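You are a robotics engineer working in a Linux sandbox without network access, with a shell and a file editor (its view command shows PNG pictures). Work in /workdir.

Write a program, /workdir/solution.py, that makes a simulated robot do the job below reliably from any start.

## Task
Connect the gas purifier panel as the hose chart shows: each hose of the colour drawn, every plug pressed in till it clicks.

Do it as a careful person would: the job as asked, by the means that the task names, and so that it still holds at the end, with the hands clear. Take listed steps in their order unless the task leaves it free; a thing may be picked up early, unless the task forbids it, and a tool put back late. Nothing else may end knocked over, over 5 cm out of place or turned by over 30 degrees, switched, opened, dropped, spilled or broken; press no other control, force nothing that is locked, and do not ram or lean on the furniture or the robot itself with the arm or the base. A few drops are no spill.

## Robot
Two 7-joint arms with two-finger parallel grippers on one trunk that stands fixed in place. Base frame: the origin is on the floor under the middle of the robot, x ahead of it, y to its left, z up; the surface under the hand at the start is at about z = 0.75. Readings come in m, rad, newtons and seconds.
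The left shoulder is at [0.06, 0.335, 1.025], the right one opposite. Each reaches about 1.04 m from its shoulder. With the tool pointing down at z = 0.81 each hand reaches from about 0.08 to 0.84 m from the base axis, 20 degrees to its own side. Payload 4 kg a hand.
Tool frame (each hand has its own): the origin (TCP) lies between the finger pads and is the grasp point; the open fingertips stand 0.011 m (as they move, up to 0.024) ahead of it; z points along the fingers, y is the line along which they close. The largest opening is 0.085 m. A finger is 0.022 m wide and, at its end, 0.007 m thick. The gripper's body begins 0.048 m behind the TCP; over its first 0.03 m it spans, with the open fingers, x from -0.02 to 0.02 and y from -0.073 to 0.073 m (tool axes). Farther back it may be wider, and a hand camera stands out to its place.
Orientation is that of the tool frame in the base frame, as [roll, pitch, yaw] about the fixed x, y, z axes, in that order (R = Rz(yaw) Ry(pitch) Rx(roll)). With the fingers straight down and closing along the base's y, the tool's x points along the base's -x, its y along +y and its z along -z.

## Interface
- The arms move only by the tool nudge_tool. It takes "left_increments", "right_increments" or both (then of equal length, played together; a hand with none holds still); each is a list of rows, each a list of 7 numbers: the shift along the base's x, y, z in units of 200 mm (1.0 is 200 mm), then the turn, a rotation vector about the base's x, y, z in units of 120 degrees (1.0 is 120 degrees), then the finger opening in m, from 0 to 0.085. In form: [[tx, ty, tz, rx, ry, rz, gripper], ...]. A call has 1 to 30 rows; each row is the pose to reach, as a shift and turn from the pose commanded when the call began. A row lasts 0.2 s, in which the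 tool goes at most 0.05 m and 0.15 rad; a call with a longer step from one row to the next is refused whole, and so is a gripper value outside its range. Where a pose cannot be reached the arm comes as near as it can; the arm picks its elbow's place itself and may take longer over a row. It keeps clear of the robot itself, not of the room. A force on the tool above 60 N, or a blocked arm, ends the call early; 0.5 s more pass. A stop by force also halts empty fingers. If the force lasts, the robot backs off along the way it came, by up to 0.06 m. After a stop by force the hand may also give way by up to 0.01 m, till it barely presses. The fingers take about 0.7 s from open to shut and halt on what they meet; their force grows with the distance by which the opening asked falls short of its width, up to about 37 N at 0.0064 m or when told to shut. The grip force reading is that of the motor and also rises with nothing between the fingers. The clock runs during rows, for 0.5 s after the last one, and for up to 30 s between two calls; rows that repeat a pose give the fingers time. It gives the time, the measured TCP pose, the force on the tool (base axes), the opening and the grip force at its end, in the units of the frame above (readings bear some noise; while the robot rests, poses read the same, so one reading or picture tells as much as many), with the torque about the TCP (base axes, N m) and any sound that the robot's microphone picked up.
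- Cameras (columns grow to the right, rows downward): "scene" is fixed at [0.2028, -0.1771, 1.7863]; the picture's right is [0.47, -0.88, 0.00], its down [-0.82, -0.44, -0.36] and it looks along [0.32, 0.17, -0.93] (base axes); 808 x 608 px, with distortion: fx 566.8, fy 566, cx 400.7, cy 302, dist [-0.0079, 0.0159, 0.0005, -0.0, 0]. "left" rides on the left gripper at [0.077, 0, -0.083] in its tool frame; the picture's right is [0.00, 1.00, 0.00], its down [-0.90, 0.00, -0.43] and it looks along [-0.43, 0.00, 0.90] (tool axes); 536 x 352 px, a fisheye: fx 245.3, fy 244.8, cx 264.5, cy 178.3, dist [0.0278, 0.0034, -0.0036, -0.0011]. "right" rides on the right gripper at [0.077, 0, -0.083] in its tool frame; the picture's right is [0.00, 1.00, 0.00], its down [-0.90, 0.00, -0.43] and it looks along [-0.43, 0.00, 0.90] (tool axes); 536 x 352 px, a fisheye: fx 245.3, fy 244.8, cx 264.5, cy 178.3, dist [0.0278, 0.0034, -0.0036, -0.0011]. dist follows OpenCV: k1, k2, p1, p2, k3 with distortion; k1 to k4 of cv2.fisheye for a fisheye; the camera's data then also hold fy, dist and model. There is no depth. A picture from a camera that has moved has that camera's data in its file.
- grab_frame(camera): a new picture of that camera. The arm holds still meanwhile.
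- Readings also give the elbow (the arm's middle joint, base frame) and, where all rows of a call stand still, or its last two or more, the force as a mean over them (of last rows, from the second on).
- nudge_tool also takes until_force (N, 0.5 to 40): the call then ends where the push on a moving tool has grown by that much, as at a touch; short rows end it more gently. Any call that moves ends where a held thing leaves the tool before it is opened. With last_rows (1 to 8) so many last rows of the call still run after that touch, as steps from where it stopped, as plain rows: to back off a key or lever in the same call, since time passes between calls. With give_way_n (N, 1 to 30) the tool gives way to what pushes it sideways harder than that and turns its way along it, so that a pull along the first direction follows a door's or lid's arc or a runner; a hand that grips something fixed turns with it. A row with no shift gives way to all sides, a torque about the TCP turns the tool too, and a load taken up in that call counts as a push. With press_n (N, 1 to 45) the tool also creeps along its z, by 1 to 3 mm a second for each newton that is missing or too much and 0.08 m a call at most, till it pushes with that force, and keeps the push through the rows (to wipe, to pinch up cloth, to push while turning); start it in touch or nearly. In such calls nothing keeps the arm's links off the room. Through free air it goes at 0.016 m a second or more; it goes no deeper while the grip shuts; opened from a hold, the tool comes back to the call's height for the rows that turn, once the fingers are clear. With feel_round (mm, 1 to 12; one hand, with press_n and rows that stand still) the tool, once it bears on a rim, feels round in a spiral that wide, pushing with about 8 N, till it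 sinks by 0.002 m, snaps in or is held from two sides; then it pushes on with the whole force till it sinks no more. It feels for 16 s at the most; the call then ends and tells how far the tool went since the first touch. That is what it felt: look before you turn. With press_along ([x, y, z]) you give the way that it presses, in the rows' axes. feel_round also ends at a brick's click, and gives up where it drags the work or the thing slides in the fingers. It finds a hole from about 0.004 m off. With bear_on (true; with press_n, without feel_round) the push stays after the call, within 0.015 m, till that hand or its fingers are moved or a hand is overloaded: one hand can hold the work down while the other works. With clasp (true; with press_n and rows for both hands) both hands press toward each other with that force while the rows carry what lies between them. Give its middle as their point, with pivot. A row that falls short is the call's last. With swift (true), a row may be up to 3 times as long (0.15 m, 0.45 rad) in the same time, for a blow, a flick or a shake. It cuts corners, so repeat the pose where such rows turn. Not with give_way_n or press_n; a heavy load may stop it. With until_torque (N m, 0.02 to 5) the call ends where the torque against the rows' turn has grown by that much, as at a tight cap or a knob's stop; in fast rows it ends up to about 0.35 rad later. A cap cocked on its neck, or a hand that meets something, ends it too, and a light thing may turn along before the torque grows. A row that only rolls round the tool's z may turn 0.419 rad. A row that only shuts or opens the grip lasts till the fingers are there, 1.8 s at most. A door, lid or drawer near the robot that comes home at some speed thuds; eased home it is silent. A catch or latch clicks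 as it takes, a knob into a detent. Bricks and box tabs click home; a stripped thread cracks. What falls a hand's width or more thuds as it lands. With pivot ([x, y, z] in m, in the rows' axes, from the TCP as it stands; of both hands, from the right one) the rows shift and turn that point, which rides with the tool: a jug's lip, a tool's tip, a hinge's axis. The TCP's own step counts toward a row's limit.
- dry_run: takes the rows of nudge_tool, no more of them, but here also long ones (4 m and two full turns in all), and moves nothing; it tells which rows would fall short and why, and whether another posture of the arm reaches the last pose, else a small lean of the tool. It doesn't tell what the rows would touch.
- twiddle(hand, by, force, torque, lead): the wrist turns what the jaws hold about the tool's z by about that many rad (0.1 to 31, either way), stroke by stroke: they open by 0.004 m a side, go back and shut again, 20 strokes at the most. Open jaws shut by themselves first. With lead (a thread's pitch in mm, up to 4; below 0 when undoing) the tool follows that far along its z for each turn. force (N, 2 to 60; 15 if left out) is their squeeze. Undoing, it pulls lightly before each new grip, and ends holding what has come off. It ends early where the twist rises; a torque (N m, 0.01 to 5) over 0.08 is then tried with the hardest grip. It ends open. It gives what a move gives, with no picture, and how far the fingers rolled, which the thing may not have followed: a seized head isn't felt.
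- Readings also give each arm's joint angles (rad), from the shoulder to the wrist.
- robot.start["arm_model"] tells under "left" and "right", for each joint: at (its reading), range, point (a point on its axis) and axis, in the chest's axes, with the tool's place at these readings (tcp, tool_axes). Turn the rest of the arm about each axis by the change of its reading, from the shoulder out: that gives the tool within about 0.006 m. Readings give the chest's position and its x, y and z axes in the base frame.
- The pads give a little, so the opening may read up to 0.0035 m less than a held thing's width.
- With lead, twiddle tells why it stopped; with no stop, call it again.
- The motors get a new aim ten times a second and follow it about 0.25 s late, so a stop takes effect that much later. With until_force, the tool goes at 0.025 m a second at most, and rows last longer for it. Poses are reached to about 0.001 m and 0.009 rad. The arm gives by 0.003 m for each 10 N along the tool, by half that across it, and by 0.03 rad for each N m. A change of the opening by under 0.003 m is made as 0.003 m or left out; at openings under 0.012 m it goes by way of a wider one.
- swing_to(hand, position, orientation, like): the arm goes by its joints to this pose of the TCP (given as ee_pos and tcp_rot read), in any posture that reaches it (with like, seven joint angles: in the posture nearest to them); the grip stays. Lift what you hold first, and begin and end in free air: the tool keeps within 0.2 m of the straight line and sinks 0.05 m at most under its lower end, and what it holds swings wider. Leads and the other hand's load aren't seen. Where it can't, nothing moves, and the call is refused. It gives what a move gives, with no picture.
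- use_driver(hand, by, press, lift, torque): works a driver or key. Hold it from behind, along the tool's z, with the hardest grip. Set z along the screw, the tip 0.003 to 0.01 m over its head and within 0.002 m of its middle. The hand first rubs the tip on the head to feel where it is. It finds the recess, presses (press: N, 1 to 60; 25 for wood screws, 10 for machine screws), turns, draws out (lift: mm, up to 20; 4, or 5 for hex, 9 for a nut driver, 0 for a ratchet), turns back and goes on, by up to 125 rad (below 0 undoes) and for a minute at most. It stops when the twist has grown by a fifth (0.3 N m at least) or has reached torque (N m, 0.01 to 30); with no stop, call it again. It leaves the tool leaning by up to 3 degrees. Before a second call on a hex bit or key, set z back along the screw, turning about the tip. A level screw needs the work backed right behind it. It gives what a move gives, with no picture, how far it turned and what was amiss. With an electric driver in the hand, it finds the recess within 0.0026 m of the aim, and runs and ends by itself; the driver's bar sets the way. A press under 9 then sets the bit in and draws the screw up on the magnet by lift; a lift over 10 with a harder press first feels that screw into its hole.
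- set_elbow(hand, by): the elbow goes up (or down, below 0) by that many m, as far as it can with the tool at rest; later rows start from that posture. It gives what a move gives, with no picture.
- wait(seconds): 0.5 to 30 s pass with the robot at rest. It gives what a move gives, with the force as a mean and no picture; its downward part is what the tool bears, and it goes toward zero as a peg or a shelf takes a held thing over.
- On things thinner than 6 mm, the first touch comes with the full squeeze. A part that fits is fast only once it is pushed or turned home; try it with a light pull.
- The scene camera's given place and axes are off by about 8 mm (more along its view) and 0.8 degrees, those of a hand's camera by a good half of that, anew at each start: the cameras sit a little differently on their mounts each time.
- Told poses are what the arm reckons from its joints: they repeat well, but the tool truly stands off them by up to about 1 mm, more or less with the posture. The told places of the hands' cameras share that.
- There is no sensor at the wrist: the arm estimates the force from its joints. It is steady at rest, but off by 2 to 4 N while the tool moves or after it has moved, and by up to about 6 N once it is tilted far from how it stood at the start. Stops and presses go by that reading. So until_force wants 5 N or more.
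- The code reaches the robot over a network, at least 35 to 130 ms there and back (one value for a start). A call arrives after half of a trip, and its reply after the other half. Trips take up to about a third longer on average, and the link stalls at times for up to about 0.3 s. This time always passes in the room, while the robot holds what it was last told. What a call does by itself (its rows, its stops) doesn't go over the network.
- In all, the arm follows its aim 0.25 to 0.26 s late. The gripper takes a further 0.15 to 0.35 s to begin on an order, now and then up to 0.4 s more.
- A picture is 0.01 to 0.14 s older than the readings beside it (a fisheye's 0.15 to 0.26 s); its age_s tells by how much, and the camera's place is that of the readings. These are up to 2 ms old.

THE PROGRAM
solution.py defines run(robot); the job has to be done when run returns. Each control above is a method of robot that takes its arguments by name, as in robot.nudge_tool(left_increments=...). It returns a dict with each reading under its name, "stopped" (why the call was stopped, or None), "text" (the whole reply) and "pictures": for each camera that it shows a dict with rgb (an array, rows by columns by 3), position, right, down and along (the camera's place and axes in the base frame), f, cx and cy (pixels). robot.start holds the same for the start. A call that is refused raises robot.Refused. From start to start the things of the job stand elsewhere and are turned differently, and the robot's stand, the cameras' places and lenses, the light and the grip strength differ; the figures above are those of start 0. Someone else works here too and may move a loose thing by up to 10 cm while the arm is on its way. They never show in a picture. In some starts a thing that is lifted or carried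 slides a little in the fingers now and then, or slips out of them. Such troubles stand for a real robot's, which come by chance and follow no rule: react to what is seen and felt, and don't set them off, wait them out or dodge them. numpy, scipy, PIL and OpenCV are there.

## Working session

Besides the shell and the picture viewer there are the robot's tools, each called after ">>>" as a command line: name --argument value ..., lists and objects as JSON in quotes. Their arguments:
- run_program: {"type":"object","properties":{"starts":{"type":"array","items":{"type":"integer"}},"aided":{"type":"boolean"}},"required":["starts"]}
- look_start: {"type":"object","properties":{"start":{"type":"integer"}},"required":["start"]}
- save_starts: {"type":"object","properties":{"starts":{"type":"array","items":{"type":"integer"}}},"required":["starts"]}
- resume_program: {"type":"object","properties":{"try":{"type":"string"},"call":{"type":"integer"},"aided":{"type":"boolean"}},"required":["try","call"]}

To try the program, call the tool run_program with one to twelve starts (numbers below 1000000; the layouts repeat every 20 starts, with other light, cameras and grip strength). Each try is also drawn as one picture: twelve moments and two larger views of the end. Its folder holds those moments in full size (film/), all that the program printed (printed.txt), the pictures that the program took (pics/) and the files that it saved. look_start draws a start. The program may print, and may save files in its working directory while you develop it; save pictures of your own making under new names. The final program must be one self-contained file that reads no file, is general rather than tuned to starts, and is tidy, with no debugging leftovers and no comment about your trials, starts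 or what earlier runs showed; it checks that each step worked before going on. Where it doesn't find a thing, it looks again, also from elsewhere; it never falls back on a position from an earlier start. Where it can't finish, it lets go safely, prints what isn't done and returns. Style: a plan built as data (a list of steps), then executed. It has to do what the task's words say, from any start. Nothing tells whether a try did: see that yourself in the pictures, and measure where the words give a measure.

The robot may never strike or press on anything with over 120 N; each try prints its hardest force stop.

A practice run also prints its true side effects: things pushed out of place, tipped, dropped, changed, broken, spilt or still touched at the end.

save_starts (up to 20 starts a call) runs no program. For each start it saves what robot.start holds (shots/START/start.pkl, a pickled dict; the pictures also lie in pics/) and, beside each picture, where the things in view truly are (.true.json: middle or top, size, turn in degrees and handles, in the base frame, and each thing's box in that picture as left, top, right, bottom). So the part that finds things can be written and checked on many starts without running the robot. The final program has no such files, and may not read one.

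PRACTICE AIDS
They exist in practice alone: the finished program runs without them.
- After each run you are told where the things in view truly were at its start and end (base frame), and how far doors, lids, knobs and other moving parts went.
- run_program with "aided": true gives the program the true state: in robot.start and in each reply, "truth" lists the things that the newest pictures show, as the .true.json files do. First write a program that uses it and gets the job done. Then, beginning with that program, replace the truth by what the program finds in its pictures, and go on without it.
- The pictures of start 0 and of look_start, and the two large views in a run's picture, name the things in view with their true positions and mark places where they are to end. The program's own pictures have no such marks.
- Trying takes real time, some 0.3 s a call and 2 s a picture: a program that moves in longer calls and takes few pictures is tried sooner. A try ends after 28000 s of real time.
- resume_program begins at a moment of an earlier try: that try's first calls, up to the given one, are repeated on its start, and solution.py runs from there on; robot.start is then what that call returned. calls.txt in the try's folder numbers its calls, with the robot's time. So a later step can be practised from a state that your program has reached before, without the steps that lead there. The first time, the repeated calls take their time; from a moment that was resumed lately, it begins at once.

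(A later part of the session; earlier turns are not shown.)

```bash
cd /workdir; cat src/a_base.py src/b_view.py
```

```text
"""Connect the gas purifier panel as its hose chart shows.

The plugs lie flat but have to go in upright. So one hand lifts a hose by one plug, the other hand catches the
hanging plug from above, and the first hand lets go and catches its own plug the same way. Then both hands carry
the hose to the panel and press one plug after the other in till it clicks. All is measured with the hand cameras.
"""
import copy
from collections import namedtuple

import cv2
import numpy as np
from scipy.optimize import least_squares
from scipy.spatial.transform import Rotation

HANDS = ("left", "right")
SIDE = {"left": 1, "right": -1}
OTHER = {"left": "right", "right": "left"}
UP = np.array([0.0, 0.0, 1.0])

# The panel: its sockets as (forward, left) from its middle, in m.
TABLE_Z = 0.75
PANEL_HEIGHT = 0.04
PANEL_HALF = np.array([0.109, 0.178])
SOCKETS = {
    "HELIUM": (0.066, 0.150), "HYDROGEN": (0.0, 0.150), "AIR": (-0.066, 0.150),
    "OXYGEN IN": (0.078, 0.078), "MOISTURE IN": (0.026, 0.078),
    "DUST IN": (-0.026, 0.078), "CARBON IN": (-0.078, 0.078),
    "OXYGEN OUT": (0.078, -0.078), "MOISTURE OUT": (0.026, -0.078),
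    "DUST OUT": (-0.026, -0.078), "CARBON OUT": (-0.078, -0.078),
    "CARRIER": (0.066, -0.150), "FUEL": (0.0, -0.150), "FLAME": (-0.066, -0.150),
}
LAYOUT = np.array(list(SOCKETS.values()))
FRONT_CARTRIDGE = (-0.078, 0.0)

# A plug: a coloured cylinder with a metal pin in front and the hose behind. Its place is that cylinder's middle.
PLUG_RADIUS = 0.0075
PLUG_HALF = 0.013
PLUG_TIP = 0.025
HOSE_LENGTH = 0.26
HOSE_RADIUS = 0.002
# Each colour's least and greatest hue, and its saturation.
COLOURS = {"brown": (0.21, 0.56, 0.31), "red": (-0.2, 0.21, 0.6), "blue": (0.15, 0.62, 0.38)}


class Trouble(Exception):
    """A step did not work."""


# ---------------------------------------------------------------- geometry

def unit(v):
    v = np.asarray(v, float)
    return v / np.linalg.norm(v)


def turn(vector):
    return cv2.Rodrigues(np.asarray(vector, float))[0]


def turn_between(start, end):
    return Rotation.from_matrix(end @ start.T).as_rotvec()


def wrap(angle):
    return (angle + np.pi) % (2 * np.pi) - np.pi


def heading(degrees):
    return np.array([np.cos(np.radians(degrees)), np.sin(np.radians(degrees)), 0.0])


def bearing(vector):
    return np.degrees(np.arctan2(vector[1], vector[0]))


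def slant(vector):
    """Degrees off straight down."""
    return np.degrees(np.arccos(-unit(vector)[2]))


def lean(azimuth, tilt, axis=-UP):
    """Tool axes with the fingers `tilt` degrees off `axis`, the wrist and the camera toward `azimuth`."""
    out = heading(azimuth)
    out = unit(out - axis * (out @ axis))
    sin, cos = np.sin(np.radians(tilt)), np.cos(np.radians(tilt))
    x, z = out * cos + axis * sin, axis * cos - out * sin
    return np.column_stack([x, np.cross(z, x), z])


def on_panel(panel, places):
    """Base coordinates of places on the top of a panel given as (x, y, z, yaw)."""
    places = np.asarray(places, float)
    flat = np.concatenate([places, np.zeros(places.shape[:-1] + (1,))], -1)
    return flat @ turn(UP * panel[3]).T + panel[:3]


def panel_place(panel, points):
    return ((np.asarray(points) - panel[:3]) @ turn(UP * panel[3]))[..., :2]


def panel_gap(panel, points):
    """How far points lie outside the panel's outline."""
    return np.linalg.norm(np.maximum(abs(panel_place(panel, points)) - PANEL_HALF, 0), axis=-1)


# ---------------------------------------------------------------- the robot

class Arm:
    """One arm's kinematics, used to choose postures that keep its joints off their limits."""

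    CRAMPED = 0.3       # m from wrist to shoulder, under which the elbow nears its limit

    def __init__(self, hand, start):
        model, chest = start["arm_model"][hand], np.array(start["chest position"])
        self.side = SIDE[hand]
        self.at, self.range = np.array(model["at"]), np.array(model["range"])
        self.points = np.array(model["point"]) + chest
        self.axes = np.array([unit(axis) for axis in model["axis"]])
        self.tcp, self.tool = np.array(model["tcp"]) + chest, np.array(model["tool_axes"]).T
        self.shoulder, elbow, wrist = self.points[[1, 3, 5]]
        self.upper, self.fore = np.linalg.norm(elbow - self.shoulder), np.linalg.norm(wrist - elbow)
        self.hand = np.linalg.norm(self.tcp - wrist)

    def forward(self, joints):
        rot, shift, points, axes = np.eye(3), np.zeros(3), [], []
        for point, axis, angle in zip(self.points, self.axes, joints - self.at):
            points.append(rot @ point + shift)
            axes.append(rot @ axis)
            step = turn(axes[-1] * angle)
            rot, shift = step @ rot, step @ (shift - points[-1]) + points[-1]
        return rot @ self.tcp + shift, rot @ self.tool, np.array(points), np.array(axes)

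    def stretch(self, position, rot):
        """How far the wrist lies from the shoulder."""
        return np.linalg.norm(position - self.hand * rot[:, 2] - self.shoulder)

    def reaches(self, position, rot):
        return self.stretch(position, rot) < self.upper + self.fore - 0.02

    def elbow(self, position, rot, swivel):
        """Where the elbow lies when it is turned `swivel` degrees outward, and the way it goes on from there."""
        line = position - self.hand * rot[:, 2] - self.shoulder
        length, line = np.linalg.norm(line), unit(line)
        along = (self.upper ** 2 - self.fore ** 2 + length ** 2) / (2 * length)
        bend = turn(-line * self.side * np.radians(swivel)) @ unit(UP - line * line[2])
        return self.shoulder + line * along + bend * np.sqrt(max(self.upper ** 2 - along ** 2, 0)), np.cross(line, bend)

    def solve(self, position, rot, swivel):
        """Joint angles with the elbow `swivel` degrees outward and the wrist bent backward."""
        elbow, round_line = self.elbow(position, rot, swivel)
        joints = np.array([0, 1.1, -1.2, 1.6, 1.4, 0.9, 2.0])
        for _ in range(100):
            at, tool, points, axes = self.forward(joints)
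            error = np.r_[position - at, 0.3 * turn_between(tool, rot), round_line @ (elbow - points[3])]
            if np.linalg.norm(error) < 3e-4:
                if wrap(joints[5]) > 0:
                    joints[4:] = joints[4] + np.pi, -joints[5], joints[6] + np.pi
                return wrap(joints)
            swing = np.r_[np.cross(axes[:3], points[3] - points[:3]) @ round_line, np.zeros(4)]
            jacobian = np.vstack([np.cross(axes, at - points).T, 0.3 * axes.T, swing])
            change = jacobian.T @ np.linalg.solve(jacobian @ jacobian.T + 1e-5 * np.eye(7), error)
            joints += change * min(1, 0.4 / np.abs(change).max())
        return None

    def posture(self, position, rot):
        for swivel in (60, 45, 75, 30):
            joints = self.solve(position, rot, swivel)
            if joints is not None and np.all((joints > self.range[:, 0] + 0.1) & (joints < self.range[:, 1] - 0.1)):
                return joints
        return None


class Rig:
    """Moves the hands to poses given in the base frame, and takes their pictures."""

    ROW_TURN = 0.14
    MOST_ROWS = 30

    def __init__(self, robot):
        self.robot, self.reading = robot, robot.start
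        self.arms = {hand: Arm(hand, robot.start) for hand in HANDS}
        self.opening = {hand: min(self.width(hand), 0.085) for hand in HANDS}
        self.mount = {hand: np.zeros(6) for hand in HANDS}
        self.white = {hand: np.ones(3) for hand in HANDS}

    def pose(self, hand):
        rot = Rotation.from_euler("xyz", self.reading[hand + "_tcp_rot"]).as_matrix()
        return np.array(self.reading[hand + "_ee_pos"], float), rot

    def is_at(self, hand, position, rot):
        at, tool = self.pose(hand)
        return np.linalg.norm(at - position) < 0.005 and np.linalg.norm(turn_between(tool, rot)) < 0.04

    def width(self, hand):
        return self.reading[hand + "_width"]

    def heard(self, sound):
        return sound in str(self.reading.get("heard"))

    def path(self, legs, step):
        """Rows of poses along legs, each leg {hand: (position, rot, opening)} with None for what stays."""
        now = {hand: (*self.pose(hand), self.opening[hand]) for leg in legs for hand in leg}
        rows = []
        for leg in legs:
            goal = {hand: tuple(old if new is None else new for old, new in zip(now[hand], leg.get(hand, [None] * 3)))
                    for hand in now}
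            shift = {hand: goal[hand][0] - now[hand][0] for hand in now}
            spin = {hand: turn_between(now[hand][1], goal[hand][1]) for hand in now}
            count = 1 + int(max(max(np.linalg.norm(shift[hand]) / step, np.linalg.norm(spin[hand]) / self.ROW_TURN)
                                for hand in now))
            rows += [{hand: (now[hand][0] + shift[hand] * k / count, turn(spin[hand] * k / count) @ now[hand][1],
                             goal[hand][2]) for hand in now} for k in range(1, count + 1)]
            now = goal
        return rows

    def play(self, rows, **options):
        """Run rows of poses in one call. True if the hands reached the last one."""
        increments = {}
        for hand in rows[0]:
            at, tool = self.pose(hand)
            increments[hand + "_increments"] = [
                [*((position - at) / 0.2), *(turn_between(tool, rot) / np.radians(120)), opening]
                for position, rot, opening in (row[hand] for row in rows)]
            self.opening[hand] = rows[-1][hand][2]
        self.reading = self.robot.nudge_tool(**increments, **options)
        return not self.reading["stopped"] and all(self.is_at(hand, *goal[:2]) for hand, goal in rows[-1].items())

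    def move(self, *legs, step=0.04, rest=0, **options):
        """Go along legs, and once more toward where an arm fell short. True if the hands arrived."""
        for hand, (position, rot, _) in legs[0].items():
            if position is not None and rot is not None:
                self.roll_toward(hand, position, rot)
        rows = self.path(legs, step)
        rows += [rows[-1]] * rest
        for first in range(0, len(rows), self.MOST_ROWS):
            part = rows[first:first + self.MOST_ROWS]
            if self.play(part, **options):
                continue
            if self.reading["stopped"]:
                return False
            for hand in part[-1]:
                self.ease(hand)
            if not self.play((self.path(part[-1:], step) + part[-1:])[:self.MOST_ROWS], **options):
                return False
        return True

    def roll_toward(self, hand, position, rot):
        """Roll a hand halfway first if it has to turn so far that the short way round runs into the wrist's limit."""
        joints, tool = self.reading[hand + "_joint angles"], self.pose(hand)[1]
        if joints[5] < 0 and np.linalg.norm(turn_between(tool, rot)) > 0.8:
            wanted = self.arms[hand].solve(position, rot, 60)
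            if wanted is not None and abs(wanted[6] - joints[6]) > 2.3:
                note("roll", hand, round(joints[6], 1), round(wanted[6], 1))
                half = turn(UP * SIDE[hand] * (wanted[6] - joints[6]) / 2)
                self.play(self.path([{hand: (None, tool @ half, None)}], 1))

    def ease(self, hand):
        """Lower an elbow that has crept up: the wrist then comes straight, and the hand follows badly."""
        drop = self.reading[hand + "_elbow"][2] - self.arms[hand].elbow(*self.pose(hand), 75)[0][2]
        if drop > 0.04 and self.reading[hand + "_joint angles"][5] > -0.65:
            self.reading = self.robot.set_elbow(hand=hand, by=-drop)

    def twisted(self, hand):
        """Whether the arm has left its working posture, with the wrist flipped or the elbow inward."""
        joints, wanted = self.reading[hand + "_joint angles"], self.arms[hand].posture(*self.pose(hand))
        return wanted is None or joints[1] < 0.1 or np.abs(wanted - joints).max() > 1.6

    def grip(self, hand, opening):
        self.opening[hand] = opening
        self.reading = self.robot.nudge_tool(**{hand + "_increments": [[0, 0, 0, 0, 0, 0, opening]]})

    def press(self, hand, force, spin=np.zeros(3), **options):
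        """Press straight down with shut fingers, turning the hand by `spin` meanwhile."""
        rows = [[0, 0, 0, *(spin * share / np.radians(120)), 0] for share in (0.25, 0.5, 0.75, 1, 1)]
        self.reading = self.robot.nudge_tool(**{hand + "_increments": rows}, press_n=force, press_along=[0, 0, -1],
                                             **options)

    def swing(self, hand, position, rot):
        """Go to a pose by the joints, into a posture that leaves room to work. True if it was reached."""
        joints = self.arms[hand].posture(position, rot)
        if joints is None:
            return False
        try:
            self.reading = self.robot.swing_to(hand=hand, position=list(position), like=list(joints),
                                               orientation=list(Rotation.from_matrix(rot).as_euler("xyz")))
        except self.robot.Refused:
            return False
        return self.is_at(hand, position, rot)

    def wait(self, seconds):
        self.reading = self.robot.wait(seconds=seconds)

    def look(self, hand):
        picture = self.robot.grab_frame(camera=hand)["pictures"][hand]
        return View(picture, hand, self.white[hand]).mounted(self.mount[hand])

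# ---------------------------------------------------------------- pictures

class View:
    """A picture of a hand's fisheye camera, with that camera's place."""

    def __init__(self, picture, hand, white=1.0):
        self.hand = hand
        self.rgb = (np.asarray(picture["rgb"]) / white).astype(np.float32)
        self.grey = self.rgb.mean(2)
        self.position = np.array(picture["position"], float)
        left, _, right = np.linalg.svd(np.column_stack([picture["right"], picture["down"], picture["along"]]))
        self.axes = left @ right
        self.focal = np.array([picture["f"], picture.get("fy", picture["f"])])
        self.centre = np.array([picture["cx"], picture["cy"]])
        self.lens = np.r_[np.array(picture["dist"], float)[3::-1], 1]

    def mounted(self, error):
        """The same view with the camera shifted and turned by the error of its mount."""
        view = copy.copy(self)
        view.position = self.position + self.axes @ error[:3]
        view.axes = self.axes @ turn(error[3:])
        return view

    def project(self, points):
        local = (np.asarray(points, float) - self.position) @ self.axes
        radius = np.hypot(local[..., 0], local[..., 1]) + 1e-12
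        angle = np.minimum(np.arctan2(radius, local[..., 2]), 1.45)
        scale = angle * np.polyval(self.lens, angle * angle) / radius
        return local[..., :2] * scale[..., None] * self.focal + self.centre

    def sample(self, image, points):
        return sample(image, self.project(points))

    def shows(self, points):
        """Which points lie near the camera and in the part of its picture that the fingers leave free."""
        right, down = np.moveaxis((self.project(points) - self.centre) / self.focal, -1, 0)
        return (abs(down + 0.28) < 0.4) & (np.hypot(right, down) < 1) & (self.pixels_per_metre(points) > 560)

    def pixels_per_metre(self, points):
        return self.focal[0] / np.linalg.norm(points - self.position, axis=-1)

    def chroma(self, colour):
        """How far each pixel is from grey toward the colour, and how bright it is in that colour."""
        red, green, blue = np.moveaxis(cv2.GaussianBlur(self.rgb, (0, 0), 0.6), 2, 0)
        strong, middle, weak = (blue, green, red) if colour == "blue" else (red, green, blue)
        low, high, _ = COLOURS[colour]
        hue = (middle - weak) / np.maximum(strong - weak, 1)
        gate = np.clip(np.minimum(hue - low, high - hue) / 0.08 + 0.5, 0, 1)
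        return gate * np.maximum(strong - middle, 0), strong

    def tint(self, colour):
        """1 where the picture has a plug's colour, 0 where it has not."""
        chroma, bright = self.chroma(colour)
        return np.clip(chroma / (bright + 12) / COLOURS[colour][2] * 1.6 - 0.3, 0, 1)


def sample(image, pixels):
    flat = np.asarray(pixels, np.float32).reshape(-1, 2)
    width = min(len(flat), 4096)
    padded = np.pad(flat, ((0, -len(flat) % width), (0, 0))).reshape(-1, width, 2)
    values = cv2.remap(image, padded, None, cv2.INTER_LINEAR)
    return values.reshape((-1,) + image.shape[2:])[:len(flat)].reshape(np.shape(pixels)[:-1] + image.shape[2:])


def level_grid(x_range, y_range, z, step):
    x, y = np.meshgrid(np.arange(*x_range, step), np.arange(*y_range, step), indexing="ij")
    return np.stack([x, y, np.full_like(x, z)], -1)


def socket_pattern(step):
    """A socket from above: a dark hole within a dark ring."""
    half = int(0.012 / step)
    radius = np.hypot(*np.mgrid[-half:half + 1, -half:half + 1]) * step
    hole = np.clip((0.0035 - radius) / step + 0.5, 0, 1)
    ring = np.clip((0.0013 - abs(radius - 0.009)) / step + 0.5, 0, 1)
    return cv2.GaussianBlur((1 - hole - 0.75 * ring).astype(np.float32), (0, 0), 0.0006 / step)


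def find_panel(views, seated):
    """The panel's rough pose, from where its free sockets and seated plugs fit best, and how well they fit (0 to 1)."""
    step, z = 0.001, TABLE_Z + PANEL_HEIGHT
    grid, pattern = level_grid((0.25, 0.95), (-0.45, 0.5), z, step), socket_pattern(step)
    noise = np.random.default_rng(0).normal(size=grid.shape[:2]).astype(np.float32)
    free = np.max([cv2.matchTemplate(view.sample(view.grey, grid) + noise, pattern, cv2.TM_CCOEFF_NORMED)
                   for view in views], 0)
    scores = {None: np.pad(np.clip(free, 0, 1) ** 2, len(pattern) // 2)}
    for colour in set(seated.values()):
        tints = [view.sample(view.tint(colour), grid + PLUG_HALF * UP) for view in views]
        scores[colour] = 0.7 * np.max([cv2.erode(cv2.blur(tint, (3, 3)), np.ones((7, 7))) for tint in tints], 0)
    scores = {kind: cv2.GaussianBlur(cv2.dilate(score, np.ones((9, 9))), (0, 0), 2)[::2, ::2]
              for kind, score in scores.items()}
    best = (0, None)
    for yaw in np.radians(np.arange(-30, 31, 1.0)):
        offsets = np.round(on_panel([0, 0, 0, yaw], LAYOUT)[:, :2] / (2 * step)).astype(int)
        total = np.mean([np.roll(scores[seated.get(name)], -offset, (0, 1))
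                         for name, offset in zip(SOCKETS, offsets)], 0)
        i, j = np.unravel_index(total.argmax(), total.shape)
        if total[i, j] > best[0]:
            best = (total[i, j], np.r_[grid[2 * i, 2 * j], yaw])
    return best[1], best[0]


def find_socket(view, place, within):
    """The free socket that the view shows near a place, as a point at that height, or None."""
    step = 0.0004
    pattern = socket_pattern(step)
    reach = int(within / step)
    half = (reach + len(pattern) // 2) * step
    patch = view.sample(view.grey, place + level_grid((-half, half + step / 2), (-half, half + step / 2), 0, step))
    score = cv2.matchTemplate(patch, pattern, cv2.TM_CCOEFF_NORMED)
    i, j = np.unravel_index(score.argmax(), score.shape)
    if score[i, j] < 0.72 or min(i, j) == 0 or max(i, j) == 2 * reach:
        return None
    fine = [0.5 * (a - c) / (a - 2 * b + c) for a, b, c in (score[i - 1:i + 2, j], score[i, j - 1:j + 2])]
    return place + step * np.array([i - reach + fine[0], j - reach + fine[1], 0])


def refine_panel(views, rough, free, yaw):
    """The panel's pose fitted to the free sockets seen, near `yaw` where they tell none; None if none is seen."""
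    def posed(values):
        return np.insert(values, 2, rough[2])

    seen = [(SOCKETS[name], point) for view in views for name in free
            for point in [find_socket(view, on_panel(rough, SOCKETS[name]), 0.012)] if point is not None]
    if not seen:
        return None
    places, points = zip(*seen)
    fit = least_squares(lambda values: np.r_[(on_panel(posed(values), places) - points).ravel() / 0.001,
                                             (values[2] - yaw) / 0.02], rough[[0, 1, 3]], loss="soft_l1", x_scale=0.001)
    return posed(fit.x)


def calibrate(views, panel):
    """The panel's pose and both cameras' mount errors, fitted to the sockets seen; None if too few agree."""
    def mounted(values):
        return [view.mounted(values[4:10] if view.hand == "left" else values[10:]) for view in views]

    def misfit(values):
        sockets = on_panel(values[:4], LAYOUT)
        pixels = np.array([view.project(sockets) for view in mounted(values)])
        return np.r_[(pixels[which, socket] - found).ravel() / 0.3, (values[2] - panel[2]) / 0.0003,
                     values[4:] / np.tile([0.004] * 3 + [0.008] * 3, 2)]

    values = np.r_[panel, np.zeros(12)]
    for within in (0.015, 0.006):
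        seen = [(i, k, view.project(point)) for i, view in enumerate(mounted(values))
                for k, place in enumerate(on_panel(values[:4], LAYOUT))
                for point in [find_socket(view, place, within)] if point is not None]
        if len(seen) < 12:
            return None
        which, socket, found = (np.array(column) for column in zip(*seen))
        fit = least_squares(misfit, values, loss="soft_l1", x_scale=0.001)
        values = fit.x
    good = np.linalg.norm(fit.fun[:2 * len(seen)].reshape(-1, 2), axis=1) < 4
    if any(sum(views[i].hand == hand for i in which[good]) < 10 for hand in HANDS):
        return None
    return values[:4], {"left": values[4:10], "right": values[10:]}


def white_of(views, panel):
    """The colour cast of a camera, from the grey top of the panel."""
    spots = on_panel(panel, [(a, b) for a in np.linspace(-0.1, 0.1, 9) for b in (-0.172, -0.11, 0.11, 0.172)])
    seen = np.concatenate([view.sample(view.rgb, spots) for view in views])
    seen = seen[seen.min(1) > 0.5 * np.percentile(seen, 90)]
    return np.median(seen / seen[:, 1:2], 0)
```

```bash
cd /workdir; cat src/c_plug.py
```

```text
# ---------------------------------------------------------------- plugs

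Plug = namedtuple("Plug", "place axis match")


def outline(view, place, axis):
    """Points of a plug's coloured outline in a view, and the outline's outward normals in the picture."""
    sight = view.position - place
    along = sight @ axis
    facing = sight - along * axis
    edge = np.arccos(min(PLUG_RADIUS / np.linalg.norm(facing), 0.9))
    u, v = unit(facing), np.cross(axis, unit(facing))
    points, tangents = [], []
    for sign in (1, -1):
        for level in np.linspace(-0.8, 0.8, 12) * PLUG_HALF:
            points.append(level * axis + PLUG_RADIUS * (u * np.cos(edge) + v * sign * np.sin(edge)))
            tangents.append(axis)
        face_seen = sign * along > PLUG_HALF
        spread = np.linspace(-0.65, 0.65, 12)
        for angle in np.pi + spread[abs(spread) > 0.35] * (np.pi - edge) if face_seen else spread * edge:
            points.append(sign * PLUG_HALF * axis + PLUG_RADIUS * (u * np.cos(angle) + v * np.sin(angle)))
            tangents.append(v * np.cos(angle) - u * np.sin(angle))
    points = place + np.array(points)
    pixels = view.project(points)
    normals = (view.project(points + 1e-4 * np.array(tangents)) - pixels)[:, ::-1] * [1, -1]
    normals /= np.linalg.norm(normals, axis=1, keepdims=True) + 1e-12
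    return points, pixels, normals * np.sign(np.sum(normals * (pixels - view.project(place)), 1))[:, None]


def edge_offsets(chroma, pixels, normals, reach):
    """How far along each normal the colour ends, in pixels, and how sharply."""
    steps = np.arange(-reach - 1, reach + 1.01, 0.25)
    profile = sample(chroma, pixels[:, None] + steps[:, None] * normals[:, None])
    fall, steps = profile[:, :-6] - profile[:, 6:], steps[3:-3]
    peak = (fall * np.exp(-0.5 * (steps / reach) ** 2)).argmax(1)
    weight = np.maximum(fall, 0) ** 2 * (abs(steps - steps[peak][:, None]) <= 1) + 1e-9
    return (weight * steps).sum(1) / weight.sum(1), fall[np.arange(len(fall)), peak]


def fit_plug(views, colour, place, axis, slack, frame=np.eye(3)):
    """Fit a plug to its outline in some views. Slack is how far it may shift (m) and turn (rad) in the frame."""
    chromas = [view.chroma(colour)[0] for view in views]
    total, slack = np.zeros(6), np.array(slack)
    for reach in (0.005, 0.004, 0.003, 0.002, 0.002, 0.0015, 0.0015, 0.0015):
        rows, targets, matches = [np.diag(1 / slack)], [-total / slack], []
        for view, chroma in zip(views, chromas):
            points, pixels, normals = outline(view, place, axis)
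            pixel_reach = max(2.0, reach * view.pixels_per_metre(place))
            offsets, sharp = edge_offsets(chroma, pixels, normals, pixel_reach)
            sure = np.clip(sharp / max(0.5 * np.median(sharp), 4), 0, 1)
            weight = sure / np.sqrt(1 + (offsets / (0.35 * pixel_reach)) ** 2) / 0.6
            motions = [*frame.T, *(np.cross(way, points - place) for way in frame.T)]
            slopes = [np.sum((view.project(points + 1e-4 * motion) - pixels) * normals, 1) / 1e-4 for motion in motions]
            rows.append(np.transpose(slopes) * weight[:, None])
            targets.append(offsets * weight)
            matches.append(np.mean((sure > 0.6) & (abs(offsets) < 1.2)))
        change = np.linalg.lstsq(np.vstack(rows), np.concatenate(targets), rcond=None)[0]
        total += change
        place, axis = place + frame @ change[:3], turn(frame @ change[3:]) @ axis
    return Plug(place, axis, np.array(matches))


def refit_plug(views, colour, plug):
    """Fit a hanging plug again with one more view, which may show it leaning otherwise than the first ones did."""
    sight = unit(plug.place - views[-1].position)
    fits = [fit_plug(views, colour, plug.place, turn(sight * angle) @ plug.axis, [0.005] * 3 + [0.2] * 3)
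            for angle in (0, -0.25, 0.25, -0.5, 0.5)]
    return pointed(views, colour, max(fits, key=lambda fit: fit.match.sum() + fit.match[-1]))


def pointed(views, colour, plug):
    """The plug with its axis toward its pin, which is the end where no cord goes on. In doubt it points down."""
    near = np.random.default_rng(0).uniform(-0.0017, 0.0017, (40, 3))
    ends = plug.place + np.multiply.outer([0.0235, -0.0235], plug.axis)[:, None] + near
    weights = [np.sum(np.cross(unit(plug.place - view.position), plug.axis) ** 2) * max(match - 0.4, 0.01) + 1e-6
               for view, match in zip(views, plug.match)]
    ahead, behind = np.average([view.sample(view.tint(colour), ends).mean(1) for view in views], 0, weights)
    return plug._replace(axis=-plug.axis) if ahead - behind > 0.02 - 0.1 * plug.axis[2] else plug


def bar_scores(tint, shapes):
    """How well a coloured bar fits at each place of a 1 mm grid, and its direction there.

    `shapes` gives the bar and the margin that has to be free, from the distances along and across its middle.
    """
    offsets = np.moveaxis(np.mgrid[-20:21, -20:21], 0, 2) * 0.001
    yaws, scores = np.arange(-90, 90, 15), []
    for yaw in yaws:
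        bar, margin = shapes(abs(offsets @ heading(yaw)[:2]), abs(offsets @ heading(yaw + 90)[:2]))
        scores.append(cv2.filter2D(tint, -1, bar / bar.sum() - margin / margin.sum()))
    return np.max(scores, 0), yaws[np.argmax(scores, 0)]


def lying_plugs(view, colour, z, radius):
    """The plugs of a colour that lie flat at about a height, in front of a camera that looks down."""
    def shapes(along, across):
        outside = np.maximum(along - PLUG_HALF, across - PLUG_RADIUS)
        return outside < -0.001, abs(outside - 0.004) < 0.002

    x, y = view.position[:2] + view.axes[:2, 2] * (view.position[2] - z)
    grid = level_grid((x - radius, x + radius), (y - radius, y + radius), z, 0.001)
    best, yaws = bar_scores(view.sample(view.tint(colour), grid), shapes)
    plugs = []
    for i, j in np.argwhere((best > 0.5) & (best == cv2.dilate(best, np.ones((15, 15))))):
        axis = -heading(yaws[i, j])
        plug = fit_plug([view], colour, grid[i, j], axis, [0.005, 0.005, 0.0003, 0.01, 0.01, 0.3])
        red, _, blue = view.sample(view.rgb, plug.place[None])[0]
        if plug.match[0] > 0.6 and (colour != "brown" or blue > 0.3 * red):
            plugs.append(pointed([view], colour, plug))
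    return plugs


def lying_cord(views, colour, panel):
    """A stretch of cord that most views show on the table, with room round it, given like a plug; or None."""
    def shapes(along, across):
        return (along < 0.018) & (across < 0.0015), (along < 0.018) & (across > 0.005) & (across < 0.014)

    grid = level_grid((0.22, 0.88), (-0.5, 0.55), TABLE_Z + HOSE_RADIUS, 0.001)
    tints = np.array([view.sample(view.tint(colour), grid) for view in views])
    shown = np.array([view.shows(grid) for view in views])
    count = shown.sum(0)
    tint = np.take_along_axis(np.sort(tints * shown, 0), len(views) - 1 - count[None] // 2, 0)[0] * (count > 1)
    plugs = cv2.dilate(cv2.erode(tint, np.ones((7, 7))), np.ones((25, 25)))
    best, yaws = bar_scores(np.minimum(tint, 0.5) * (plugs < 0.3), shapes)
    ahead, aside = np.moveaxis(panel_place(panel, grid), 2, 0)
    best *= (panel_gap(panel, grid) > 0.04) & ((ahead < 0.09) | (abs(aside) > 0.29))
    cords = []
    for i, j in np.argwhere((best > 0.2) & (best == cv2.dilate(best, np.ones((21, 21))))):
        cord = Plug(grid[i, j], -heading(yaws[i, j]), best[i, j])
        view = views[tints[:, i, j].argmax()]
        cords.append((crowding(view, cord) - cord.match + 0.5 * np.hypot(*cord.place[:2]), cord))
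    return min(cords, key=lambda item: item[0])[1] if cords else None


def confirms(view, colour, plug):
    """Whether a view shows a plug where another has: what is only printed on the chart fails this."""
    if view.sample(view.chroma(colour)[0], plug.place[None])[0] < 5:
        return False
    return fit_plug([view], colour, plug.place, plug.axis, [0.001] * 3 + [0.03] * 3).match[0] > 0.7


def crowding(view, plug):
    """How much of the room that the fingers need on both sides of a lying plug is taken (0 to about 1)."""
    side = np.cross(UP, plug.axis)
    along, across = np.meshgrid(np.arange(-0.016, 0.017, 0.002), np.arange(0.011, 0.046, 0.001))
    room = np.array([plug.place + along[..., None] * plug.axis + sign * across[..., None] * side for sign in (1, -1)])
    grey = view.sample(view.grey, room)
    coloured = np.max([view.sample(view.tint(colour), room) for colour in COLOURS], 0)
    dark = grey < 0.45 * np.percentile(grey, 80)
    return np.mean(6 * coloured * (across < 0.027) + 3 * dark * (coloured < 0.1))


def has_moved(before, after, colour):
    """Whether something of the colour stands elsewhere in the second of two views from one place."""
    return np.sum(abs(cv2.GaussianBlur(after.tint(colour) - before.tint(colour), (0, 0), 1)) > 0.4) > 70


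def plug_at(views, colour, place):
    """The plug that fits best near a place in the air: pointing down, unless another way fits clearly better."""
    def fitted(axis):
        plug = Plug(place, axis, None)
        for _ in range(3):
            plug = fit_plug(views, colour, plug.place, plug.axis, [0.01] * 3 + [0.3] * 3)
            if plug.axis @ axis > np.cos(np.radians(10)) and plug.match.min() > 0.8:
                break
        return plug

    best = fitted(-UP)
    if best.match.mean() < 0.92:
        other = max((fitted(unit(1.5 * heading(azimuth) - UP)) for azimuth in range(0, 360, 60)),
                    key=lambda plug: plug.match.mean())
        if other.match.mean() > best.match.mean() + 0.08 and other.axis[2] > -0.8:
            best = other
    return pointed(views, colour, best)


def hanging_plug(views, colour, below):
    """The plug that hangs on its hose below a point, from two or more views, or None."""
    step = 0.003
    grid = np.moveaxis(np.mgrid[-0.11:0.11:step, -0.14:0.14:step, -HOSE_LENGTH - 0.05:-0.15:step], 0, 3) + below
    score = np.ones(grid.shape[:3], np.float32)
    for view in views:
        tint = view.tint(colour)
        size = PLUG_RADIUS * view.pixels_per_metre(grid)
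        pixels = view.project(grid)
        blob = np.zeros_like(score)
        for radius in 3.5 * 1.3 ** np.arange(7):
            chosen = abs(np.log(size / radius)) <= np.log(1.3) / 2
            if chosen.any():
                spots = cv2.GaussianBlur(tint, (0, 0), 0.6 * radius) - 0.7 * cv2.GaussianBlur(tint, (0, 0), 2 * radius)
                blob[chosen] = sample(spots, pixels[chosen])
        score *= np.maximum(blob, 0)
    plugs = []
    for _ in range(4):
        peak = np.unravel_index(score.argmax(), score.shape)
        if score[peak] < 0.25 ** len(views):
            break
        plugs.append(plug_at(views, colour, grid[peak]))
        score[np.linalg.norm(grid - grid[peak], axis=-1) < 0.02] = 0
    plug = max(plugs, key=lambda plug: plug.match.sum(), default=None)
    return plug if plug is not None and plug.match.min() > 0.45 and plug.match.mean() > 0.6 else None
```

```bash
cd /workdir; sed -n 1,360p src/d_job.py
```

```text
# ---------------------------------------------------------------- the job

class Job:
    GRIP_AT = np.array([0.002, 0.0, 0.02])      # where a caught plug's middle lies in the tool frame
    CATCH_HEIGHT = 0.985                        # well above the arches of hoses that are plugged in
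    PRESS = 26                                  # N
    YIELD = 1.5                                 # degrees that the hand tips over under that force
    TROUBLES = 10                               # how many are put up with before a hose is laid down again
    FUMBLES = 3                                 # how often the fingers may miss before a hose is taken by its cord
    ASKEW = Plug(GRIP_AT, heading(0), None)     # a plug that lies across the fingers, unfit for plugging in
    # Ways to catch a plug, tried in turn, since a bent hose may be in the hand's way: how the hose is turned first
    # (0 not, 1 the short way, 2 the long way), and the angle between the plug and the fingers that catch it.
    CATCHES = [(0, 35), (0, 42), (1, 37), (2, 37)]
    # Poses for looking with both hands: ahead of the robot, aside of the panel, height, azimuth and tilt.
    TABLE_LOOKS = [(0.45, 0.22, 0.99, 180, 0), (0.68, 0.24, 0.98, 180, 0), (0.55, 0.36, 0.98, 180, 0),
                   (0.38, 0.11, 0.99, 180, 0), (0.60, 0.11, 0.99, 180, 0)]

    def __init__(self, robot):
        self.rig = Rig(robot)
        self.panel = self.station = None
        self.lying = {colour: [] for colour in COLOURS}
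        self.held = dict.fromkeys(HANDS)
        self.seated = {}
        self.fumbled = self.missed = 0
        self.laid_at = np.zeros(2)

    def socket(self, name):
        return on_panel(self.panel, SOCKETS[name])

    # ---- moving about

    def holds(self, hand):
        return 0.010 < self.rig.width(hand) < 0.0185

    def holding(self):
        """The hands that still hold a plug."""
        for hand in HANDS:
            if not self.holds(hand):
                self.held[hand] = None
        return [hand for hand in HANDS if self.held[hand] is not None]

    def angle(self, hand):
        """Degrees from a hand's fingers toward its camera's side to where the held plug points."""
        return np.degrees(np.arctan2(self.held[hand].axis[0], self.held[hand].axis[2]))

    def askew(self, hand):
        return self.angle(hand) > 55

    def go(self, *legs, **options):
        """Move the hands. It is a trouble if they lose a plug on the way or do not arrive."""
        before = self.holding()
        arrived = self.rig.move(*legs, **options)
        if self.holding() != before:
            raise Trouble("a plug slipped out of the fingers")
        if not arrived:
            raise Trouble(f"a hand did not get to its place ({self.rig.reading['stopped'] or 'out of reach'})")

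    def rest_pose(self, hand):
        return np.array([0.44, self.panel[1] + SIDE[hand] * 0.22, 1.02]), lean(SIDE[hand] * 150, 20), 0.05

    def rise(self, tethered):
        """Take the hands up from whatever they are near, but no higher than a hose that is plugged in allows."""
        holding, leg = self.holding(), {}
        for hand in HANDS:
            position, rot = self.rig.pose(hand)
            height = 0.98 if holding != [hand] else 0.89 if tethered else 1.14
            if position[2] < height - 0.01:
                leg[hand] = (position + 0.02 * rot[:, 0] * [1, 1, 0] + (height - position[2]) * UP, None, None)
        if leg:
            self.rig.move(leg, step=0.025)

    def untwist(self):
        for hand in HANDS:
            if not self.holds(hand) and self.rig.twisted(hand):
                note("untwist", hand, self.rig.reading[hand + "_joint angles"])
                self.rig.move({hand: self.rest_pose(hand)})
                if self.rig.twisted(hand):
                    self.rig.swing(hand, *self.rest_pose(hand)[:2])

    # ---- looking round

    def look_from(self, ahead, aside, height, azimuth, tilt):
        self.go({hand: (np.array([ahead, self.panel[1] + side * aside, height]), lean(side * azimuth, tilt), 0.085)
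                 for hand, side in SIDE.items()}, rest=2)
        return [self.rig.look(hand) for hand in HANDS]

    def take_posture(self):
        """Bring the wrists round so that the hand cameras ride on the robot's side and look ahead."""
        for hand, side in SIDE.items():
            places = np.array([(0.44, 0.27, 1.03), (0.50, 0.33, 1.08), (0.40, 0.36, 1.10)]) * [1, side, 1]
            if not any(self.rig.swing(hand, place, lean(180, 0)) for place in places):
                raise Trouble(f"the {hand} arm does not get into its working posture")

    def survey(self):
        """Find the panel, calibrate the cameras on its sockets and find the hoses."""
        rig = self.rig
        for closer in (0.0, 0.03, -0.03):
            self.panel = np.zeros(4)
            views = self.look_from(0.48 + closer, 0.13 - closer / 2, 0.99 - closer, 180, 0)
            self.panel, fit = find_panel(views, {})
            note("panel", self.panel, fit)
            if fit < 0.3:
                continue
            views += self.look_from(*self.TABLE_LOOKS[0]) + self.look_from(*self.TABLE_LOOKS[1])
            views += self.look_from(self.panel[0], 0.12, 0.93, 105, 30)
            views += self.look_from(self.panel[0] + 0.01, 0.12, 0.90, 175, 28)
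            found = calibrate(views, self.panel)
            if found is not None:
                break
        else:
            raise Trouble("the panel is not to be seen")
        self.panel, rig.mount = found
        views = [view.mounted(rig.mount[view.hand]) for view in views]
        for hand in HANDS:
            rig.white[hand] = white_of([view for view in views if view.hand == hand], self.panel)
        for view in views:
            view.rgb = view.rgb / rig.white[view.hand]
        for colour in COLOURS:
            self.lying[colour] = self.choices(views[:6], colour)
            note("choices", colour, [plug.place.round(3).tolist() for plug in self.lying[colour]])
        self.station = np.array([0.43, 0.5 * self.panel[1], self.CATCH_HEIGHT])

    def follow_panel(self, views):
        """Find the panel anew, since it stands loose. True if it has been shifted."""
        rough, fit = find_panel(views, self.seated)
        free = self.open_ends(SOCKETS)
        found = refine_panel(views, rough, free, self.panel[3]) if fit > 0.2 else None
        note("follow", rough, fit, found, self.panel)
        if found is None or all(np.linalg.norm(on_panel(found, SOCKETS[name]) - self.socket(name)) < 0.003
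                                for name in free):
            return False
        self.panel = found
        return True

    def finger_room(self, plug):
        """The place along a plug on the table where the fingers get down beside the panel, or None."""
        fingers = np.array([along * plug.axis + across * np.cross(UP, plug.axis)
                            for along in (-0.013, 0, 0.013) for across in (-0.027, -0.012, 0.012, 0.027)])
        places = [plug.place + shift * plug.axis for shift in (0, 0.005, -0.005, 0.01, -0.01, 0.016, -0.016)]
        return next((place for place in places if panel_gap(self.panel, place + fingers).min() > 0.002), None)

    def loose_plugs(self, view, colour, radius):
        """The plugs of a colour that lie on the table or the panel in a view, each with how awkward it is to take."""
        found = []
        for level in (0.0, PANEL_HEIGHT):
            for plug in lying_plugs(view, colour, TABLE_Z + level + PLUG_RADIUS, radius):
                (ahead, aside), gap = panel_place(self.panel, plug.place), panel_gap(self.panel, plug.place)
                sight = unit(plug.place - view.position)
                seated = [self.socket(name) + PLUG_HALF * UP - plug.place for name in self.seated]
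                if any(np.linalg.norm(np.cross(sight, way)) < 0.014 for way in seated):
                    continue
                if gap > 0.005 if level else self.finger_room(plug) is None:
                    continue
                by_panel = 0.8 + (abs(aside) < 0.08) if level else 15 * max(0.0, 0.055 - gap)
                by_chart = 2 * max(0.0, 0.29 - abs(aside)) if ahead > 0.09 else 0.0
                found.append((crowding(view, plug) + by_panel + by_chart - plug.place[0], plug))
        return found

    def choices(self, views, colour):
        """The loose plugs of a colour that two views agree on, the one to take first in front."""
        found = [(np.linalg.norm(plug.place - view.position), cost, plug)
                 for view in views for cost, plug in self.loose_plugs(view, colour, 0.24)
                 if any(confirms(other, colour, plug) for other in views if other is not view)]
        chosen = []
        for _, cost, plug in sorted(found, key=lambda item: item[0]):
            if all(np.linalg.norm(plug.place - other.place) > 0.012 for _, other in chosen):
                chosen.append((cost + (np.linalg.norm(plug.place[:2] - self.laid_at) < 0.05), plug))
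        return [plug for _, plug in sorted(chosen, key=lambda item: item[0])]

    def search(self, colour):
        """Look over the table again, from one place after another, till a plug of the colour shows that can be had."""
        views = self.look_from(*self.TABLE_LOOKS[0])
        self.follow_panel(views)
        for pose in self.TABLE_LOOKS[1:]:
            views += self.look_from(*pose)
            if self.fumbled < self.FUMBLES:
                self.lying[colour] = self.choices(views, colour)
            if self.lying[colour]:
                return
        self.fumbled = 0
        cord = lying_cord(views, colour, self.panel)
        note("cord", cord)
        if cord is not None:
            self.rearrange(cord)
        raise Trouble(f"no {colour} plug lies free")

    def inspect(self):
        """Look at the panel: a socket that shows as free is not connected, whatever was heard."""
        self.untwist()
        views = self.look_from(self.panel[0] - 0.04, 0.13, 0.98, 180, 0)
        for name, colour in list(self.seated.items()):
            socket = self.socket(name)
            if any(find_socket(view, socket, 0.002) is not None
                   and view.sample(view.tint(colour), socket[None])[0] < 0.3 for view in views):
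                print(f"the plug has come out of {name}")
                del self.seated[name]

    # ---- taking a hose off the table

    def pick_pose(self, hand, plug, above, opening=None):
        """The pose that takes a lying plug, with the camera on the side that the plug points to."""
        for tilt in range(0, 31, 3):
            rot = lean(bearing(plug.axis), tilt if plug.axis[0] < 0.3 else -tilt)
            position = plug.place - 0.018 * rot[:, 2]
            position[2] = plug.place[2] - 0.005 - 0.023 * rot[2, 2] + 0.011 * abs(rot[2, 0])
            if self.rig.arms[hand].reaches(position + 0.08 * UP, rot):
                break
        return position + above * UP, rot, opening

    def taker(self, plug):
        """The hand for a lying plug, and the plug as it is to be taken: the wrong way round only if no wrist rolls far
        enough, since a hose that leaves the fingers on the camera's side gets kinked."""
        aside = plug.place[1] - self.station[1]
        hands = HANDS if aside > 0 else HANDS[::-1]
        for hand in hands if abs(aside) < 0.12 else hands[:1]:
            joints = self.rig.arms[hand].solve(*self.pick_pose(hand, plug, 0.05)[:2], 60)
            if plug.axis[0] < -0.6 or joints is not None and abs(joints[6]) < 2.7:
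                return hand, plug
        return hands[0], plug._replace(axis=-plug.axis)

    def hover(self, plug):
        """Bring a hand over something that lies, and the other one out of the way. Gives what `taker` gives."""
        hand, plug = self.taker(plug)
        self.rise(False)
        self.go({hand: self.pick_pose(hand, plug, 0.2, 0.05), OTHER[hand]: self.rest_pose(OTHER[hand])},
                {hand: self.pick_pose(hand, plug, 0.09)}, rest=2)
        return hand, plug

    def pinch(self, hand, plug):
        """Come down gently round something that lies, and shut the fingers."""
        rig = self.rig
        self.go({hand: self.pick_pose(hand, plug, 0.06, 0.023)}, {hand: self.pick_pose(hand, plug, 0.045)}, step=0.02)
        rig.move({hand: self.pick_pose(hand, plug, 0)}, step=0.005, until_force=12)
        if rig.pose(hand)[0][2] > self.pick_pose(hand, plug, 0.008)[0][2]:
            raise Trouble("something is in the way of the fingers")
        rig.grip(hand, 0)

    def fetch(self, colour):
        """Take a hose of the colour by one plug, and lift it till it hangs free."""
        if not self.lying[colour]:
            self.search(colour)
        hand, seen = self.hover(self.lying[colour].pop(0))
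        self.fumbled += 1
        near = [(cost + 5 * apart, plug) for cost, plug in self.loose_plugs(self.rig.look(hand), colour, 0.12)
                for apart in [np.linalg.norm(plug.place - seen.place)]
                if apart < (0.035 if plug.match[0] > 0.9 else 0.012)]
        if not near:
            self.lying[colour] = []
            raise Trouble(f"the {colour} plug is no longer where it was")
        plug = min(near, key=lambda item: item[0])[1]
        note("lying", plug, None, round(bearing(plug.axis)), round(bearing(seen.axis)))
        if plug.axis @ seen.axis < 0.8:
            hand, plug = self.hover(plug)
        place = self.finger_room(plug)
        self.pinch(hand, plug if place is None else plug._replace(place=place))
        if not self.holds(hand):
            self.rig.grip(hand, 0.03)
            raise Trouble(f"the fingers missed the {colour} plug")
        self.held[hand] = self.ASKEW
        self.lying[colour] = [other for other in self.lying[colour] if np.linalg.norm(other.place - plug.place) > 0.055]
        self.fumbled = self.missed = 0
        self.lift(hand, plug)
        if not self.holding():
            raise Trouble("a plug slipped out of the fingers")

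    def rearrange(self, cord):
        """Take a hose by its cord and lay it out afresh."""
        hand, cord = self.hover(cord._replace(place=cord.place + 0.004 * UP))
        self.pinch(hand, cord)
        note("pinched", self.rig.width(hand))
        self.lift(hand, cord)
        self.lay_out([hand])

    def lift(self, hand, plug):
        """Lift a plug till its hose hangs free. A hose that may run under the panel is drawn out first."""
        start, way = self.rig.pose(hand)[0], plug.axis * -np.sign(plug.axis[0])
        gap, gap_behind = panel_gap(self.panel, [plug.place, plug.place - 0.1 * way])
        if not (self.draw_up(hand, start, way, 0.08 if gap_behind < min(0.025, gap - 0.01) else 0.0)
                or gap < 0.15 and self.draw_from_under(hand, start, way)):
            self.lower({hand: start + 0.01 * UP})
            raise Trouble("the hose is caught")
        x, y, _ = self.rig.pose(hand)[0]
        top = np.array([max(x + 0.02, 0.42), y, 1.15])
        front = np.array([self.station[0], y, self.station[2] + 0.245])
        self.go({hand: (top, lean(SIDE[hand] * 165, 28), None)}, {hand: (front, lean(SIDE[hand] * 130, 25), None)},
                step=0.035)

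    def draw_up(self, hand, start, way, length):
        """Draw a hose so far along the table and then up, gently. False if it holds back."""
        low = start + way * np.clip(start[0] - 0.3, 0, length) + 0.03 * UP
        high = np.array([min(low[0], 0.7), low[1], 1.06])
        self.rig.move({hand: (low, None, None)}, {hand: (high, None, None)}, until_force=8)
        note("lifted", length, self.rig.reading["stopped"])
        return not self.rig.reading["stopped"] or self.rig.width(hand) < 0.001

    def draw_from_under(self, hand, start, way):
        """Tip the panel up a little by its front cartridge, and draw out the hose trapped there. True if it came."""
        rig, other, free = self.rig, OTHER[hand], False
        place, rot = on_panel(self.panel, FRONT_CARTRIDGE), lean(SIDE[other] * 90 + np.degrees(self.panel[3]), 0)
        rig.move({hand: (start + 0.01 * UP, None, None)}, until_force=15)
        rig.move({other: (place + 0.2 * UP, rot, 0.04)})
        if rig.move({other: (place + 0.026 * UP, rot, None)}, until_force=10):
            rig.grip(other, 0)
            rig.move({other: (place + 0.045 * UP, None, None)}, step=0.003)
            free = self.draw_up(hand, start, way, 0.12)
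            rig.move({other: (place, None, None)}, step=0.002, until_force=20)
            rig.grip(other, 0.04)
        rig.move({other: (place + 0.2 * UP, None, None)}, {other: self.rest_pose(other)})
        return free

    def lay_out(self, hands):
        """Lay a hose down along the free strip of table in front of the panel, to be taken by its other end next."""
        free = np.array([max(0.31, self.panel[0] - 0.21), self.station[1], 0.79])
        aside, above = (0.09, 0.19) if len(hands) == 2 else (-0.06, 0.36)
        self.rig.move({hand: (free + [0, SIDE[hand] * aside, above], lean(SIDE[hand] * 90, 20), None)
                       for hand in hands})
        self.lower({hand: free + [0, SIDE[hand] * 0.1, 0] for hand in hands})
        self.laid_at = free[:2] + [0, SIDE[hands[0]] * 0.1]

    def lower(self, places):
        """Lower what the hands hold, let go of it and rise."""
        self.rig.move({hand: (place, None, None) for hand, place in places.items()}, step=0.02, until_force=15)
        for hand in places:
            self.rig.grip(hand, 0.05)
        self.rise(False)

    def put_down(self, tethered):
        holding = self.holding()
        if holding and tethered:
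            self.lower({hand: np.r_[self.rig.pose(hand)[0][:2], 0.85] for hand in holding})
        elif holding:
            self.lay_out(holding)

    # ---- getting both plugs upright into the hands

    def hang_pose(self, hand, roll=0.0, droop=None):
        """Where to hold a hose, turned by `roll`, so that its free plug hangs at the station, `droop` from the hand."""
        if droop is None:
            aside, below = (0.074, 0.245) if self.askew(hand) else (0.051, 0.215)
            droop = -aside * heading(SIDE[hand] * 110) - below * UP
        return self.station - turn(UP * roll) @ droop, lean(SIDE[hand] * 115, 28) @ turn(-UP * roll), None

    def watch_pose(self, hand, aside, above=0.05):
        return self.station + [0.13, SIDE[hand] * aside, above], lean(SIDE[hand] * 88, 40), 0.05

    def catch_pose(self, hand, plug, tilt, back):
        for azimuth in (100, 90, 80, 70, 60):
            rot = lean(SIDE[hand] * azimuth, tilt, plug.axis)
            position = plug.place - rot @ self.GRIP_AT
            out = unit(rot[:, 0] - plug.axis * (rot[:, 0] @ plug.axis))
            out[2] = max(out[2], -0.1)
            if self.rig.arms[hand].stretch(position + 0.12 * out, rot) > Arm.CRAMPED:
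                break
        return position + back * out, rot, None

    def hook_pose(self, plug, back):
        """For a plug on a hooked hose: the hand comes from the pin's side and takes it across the fingers."""
        rot = lean(bearing(plug.axis), np.clip(90 - slant(plug.axis), 28, 45))
        return plug.place - rot @ self.GRIP_AT + back * heading(bearing(plug.axis)), rot, None
```

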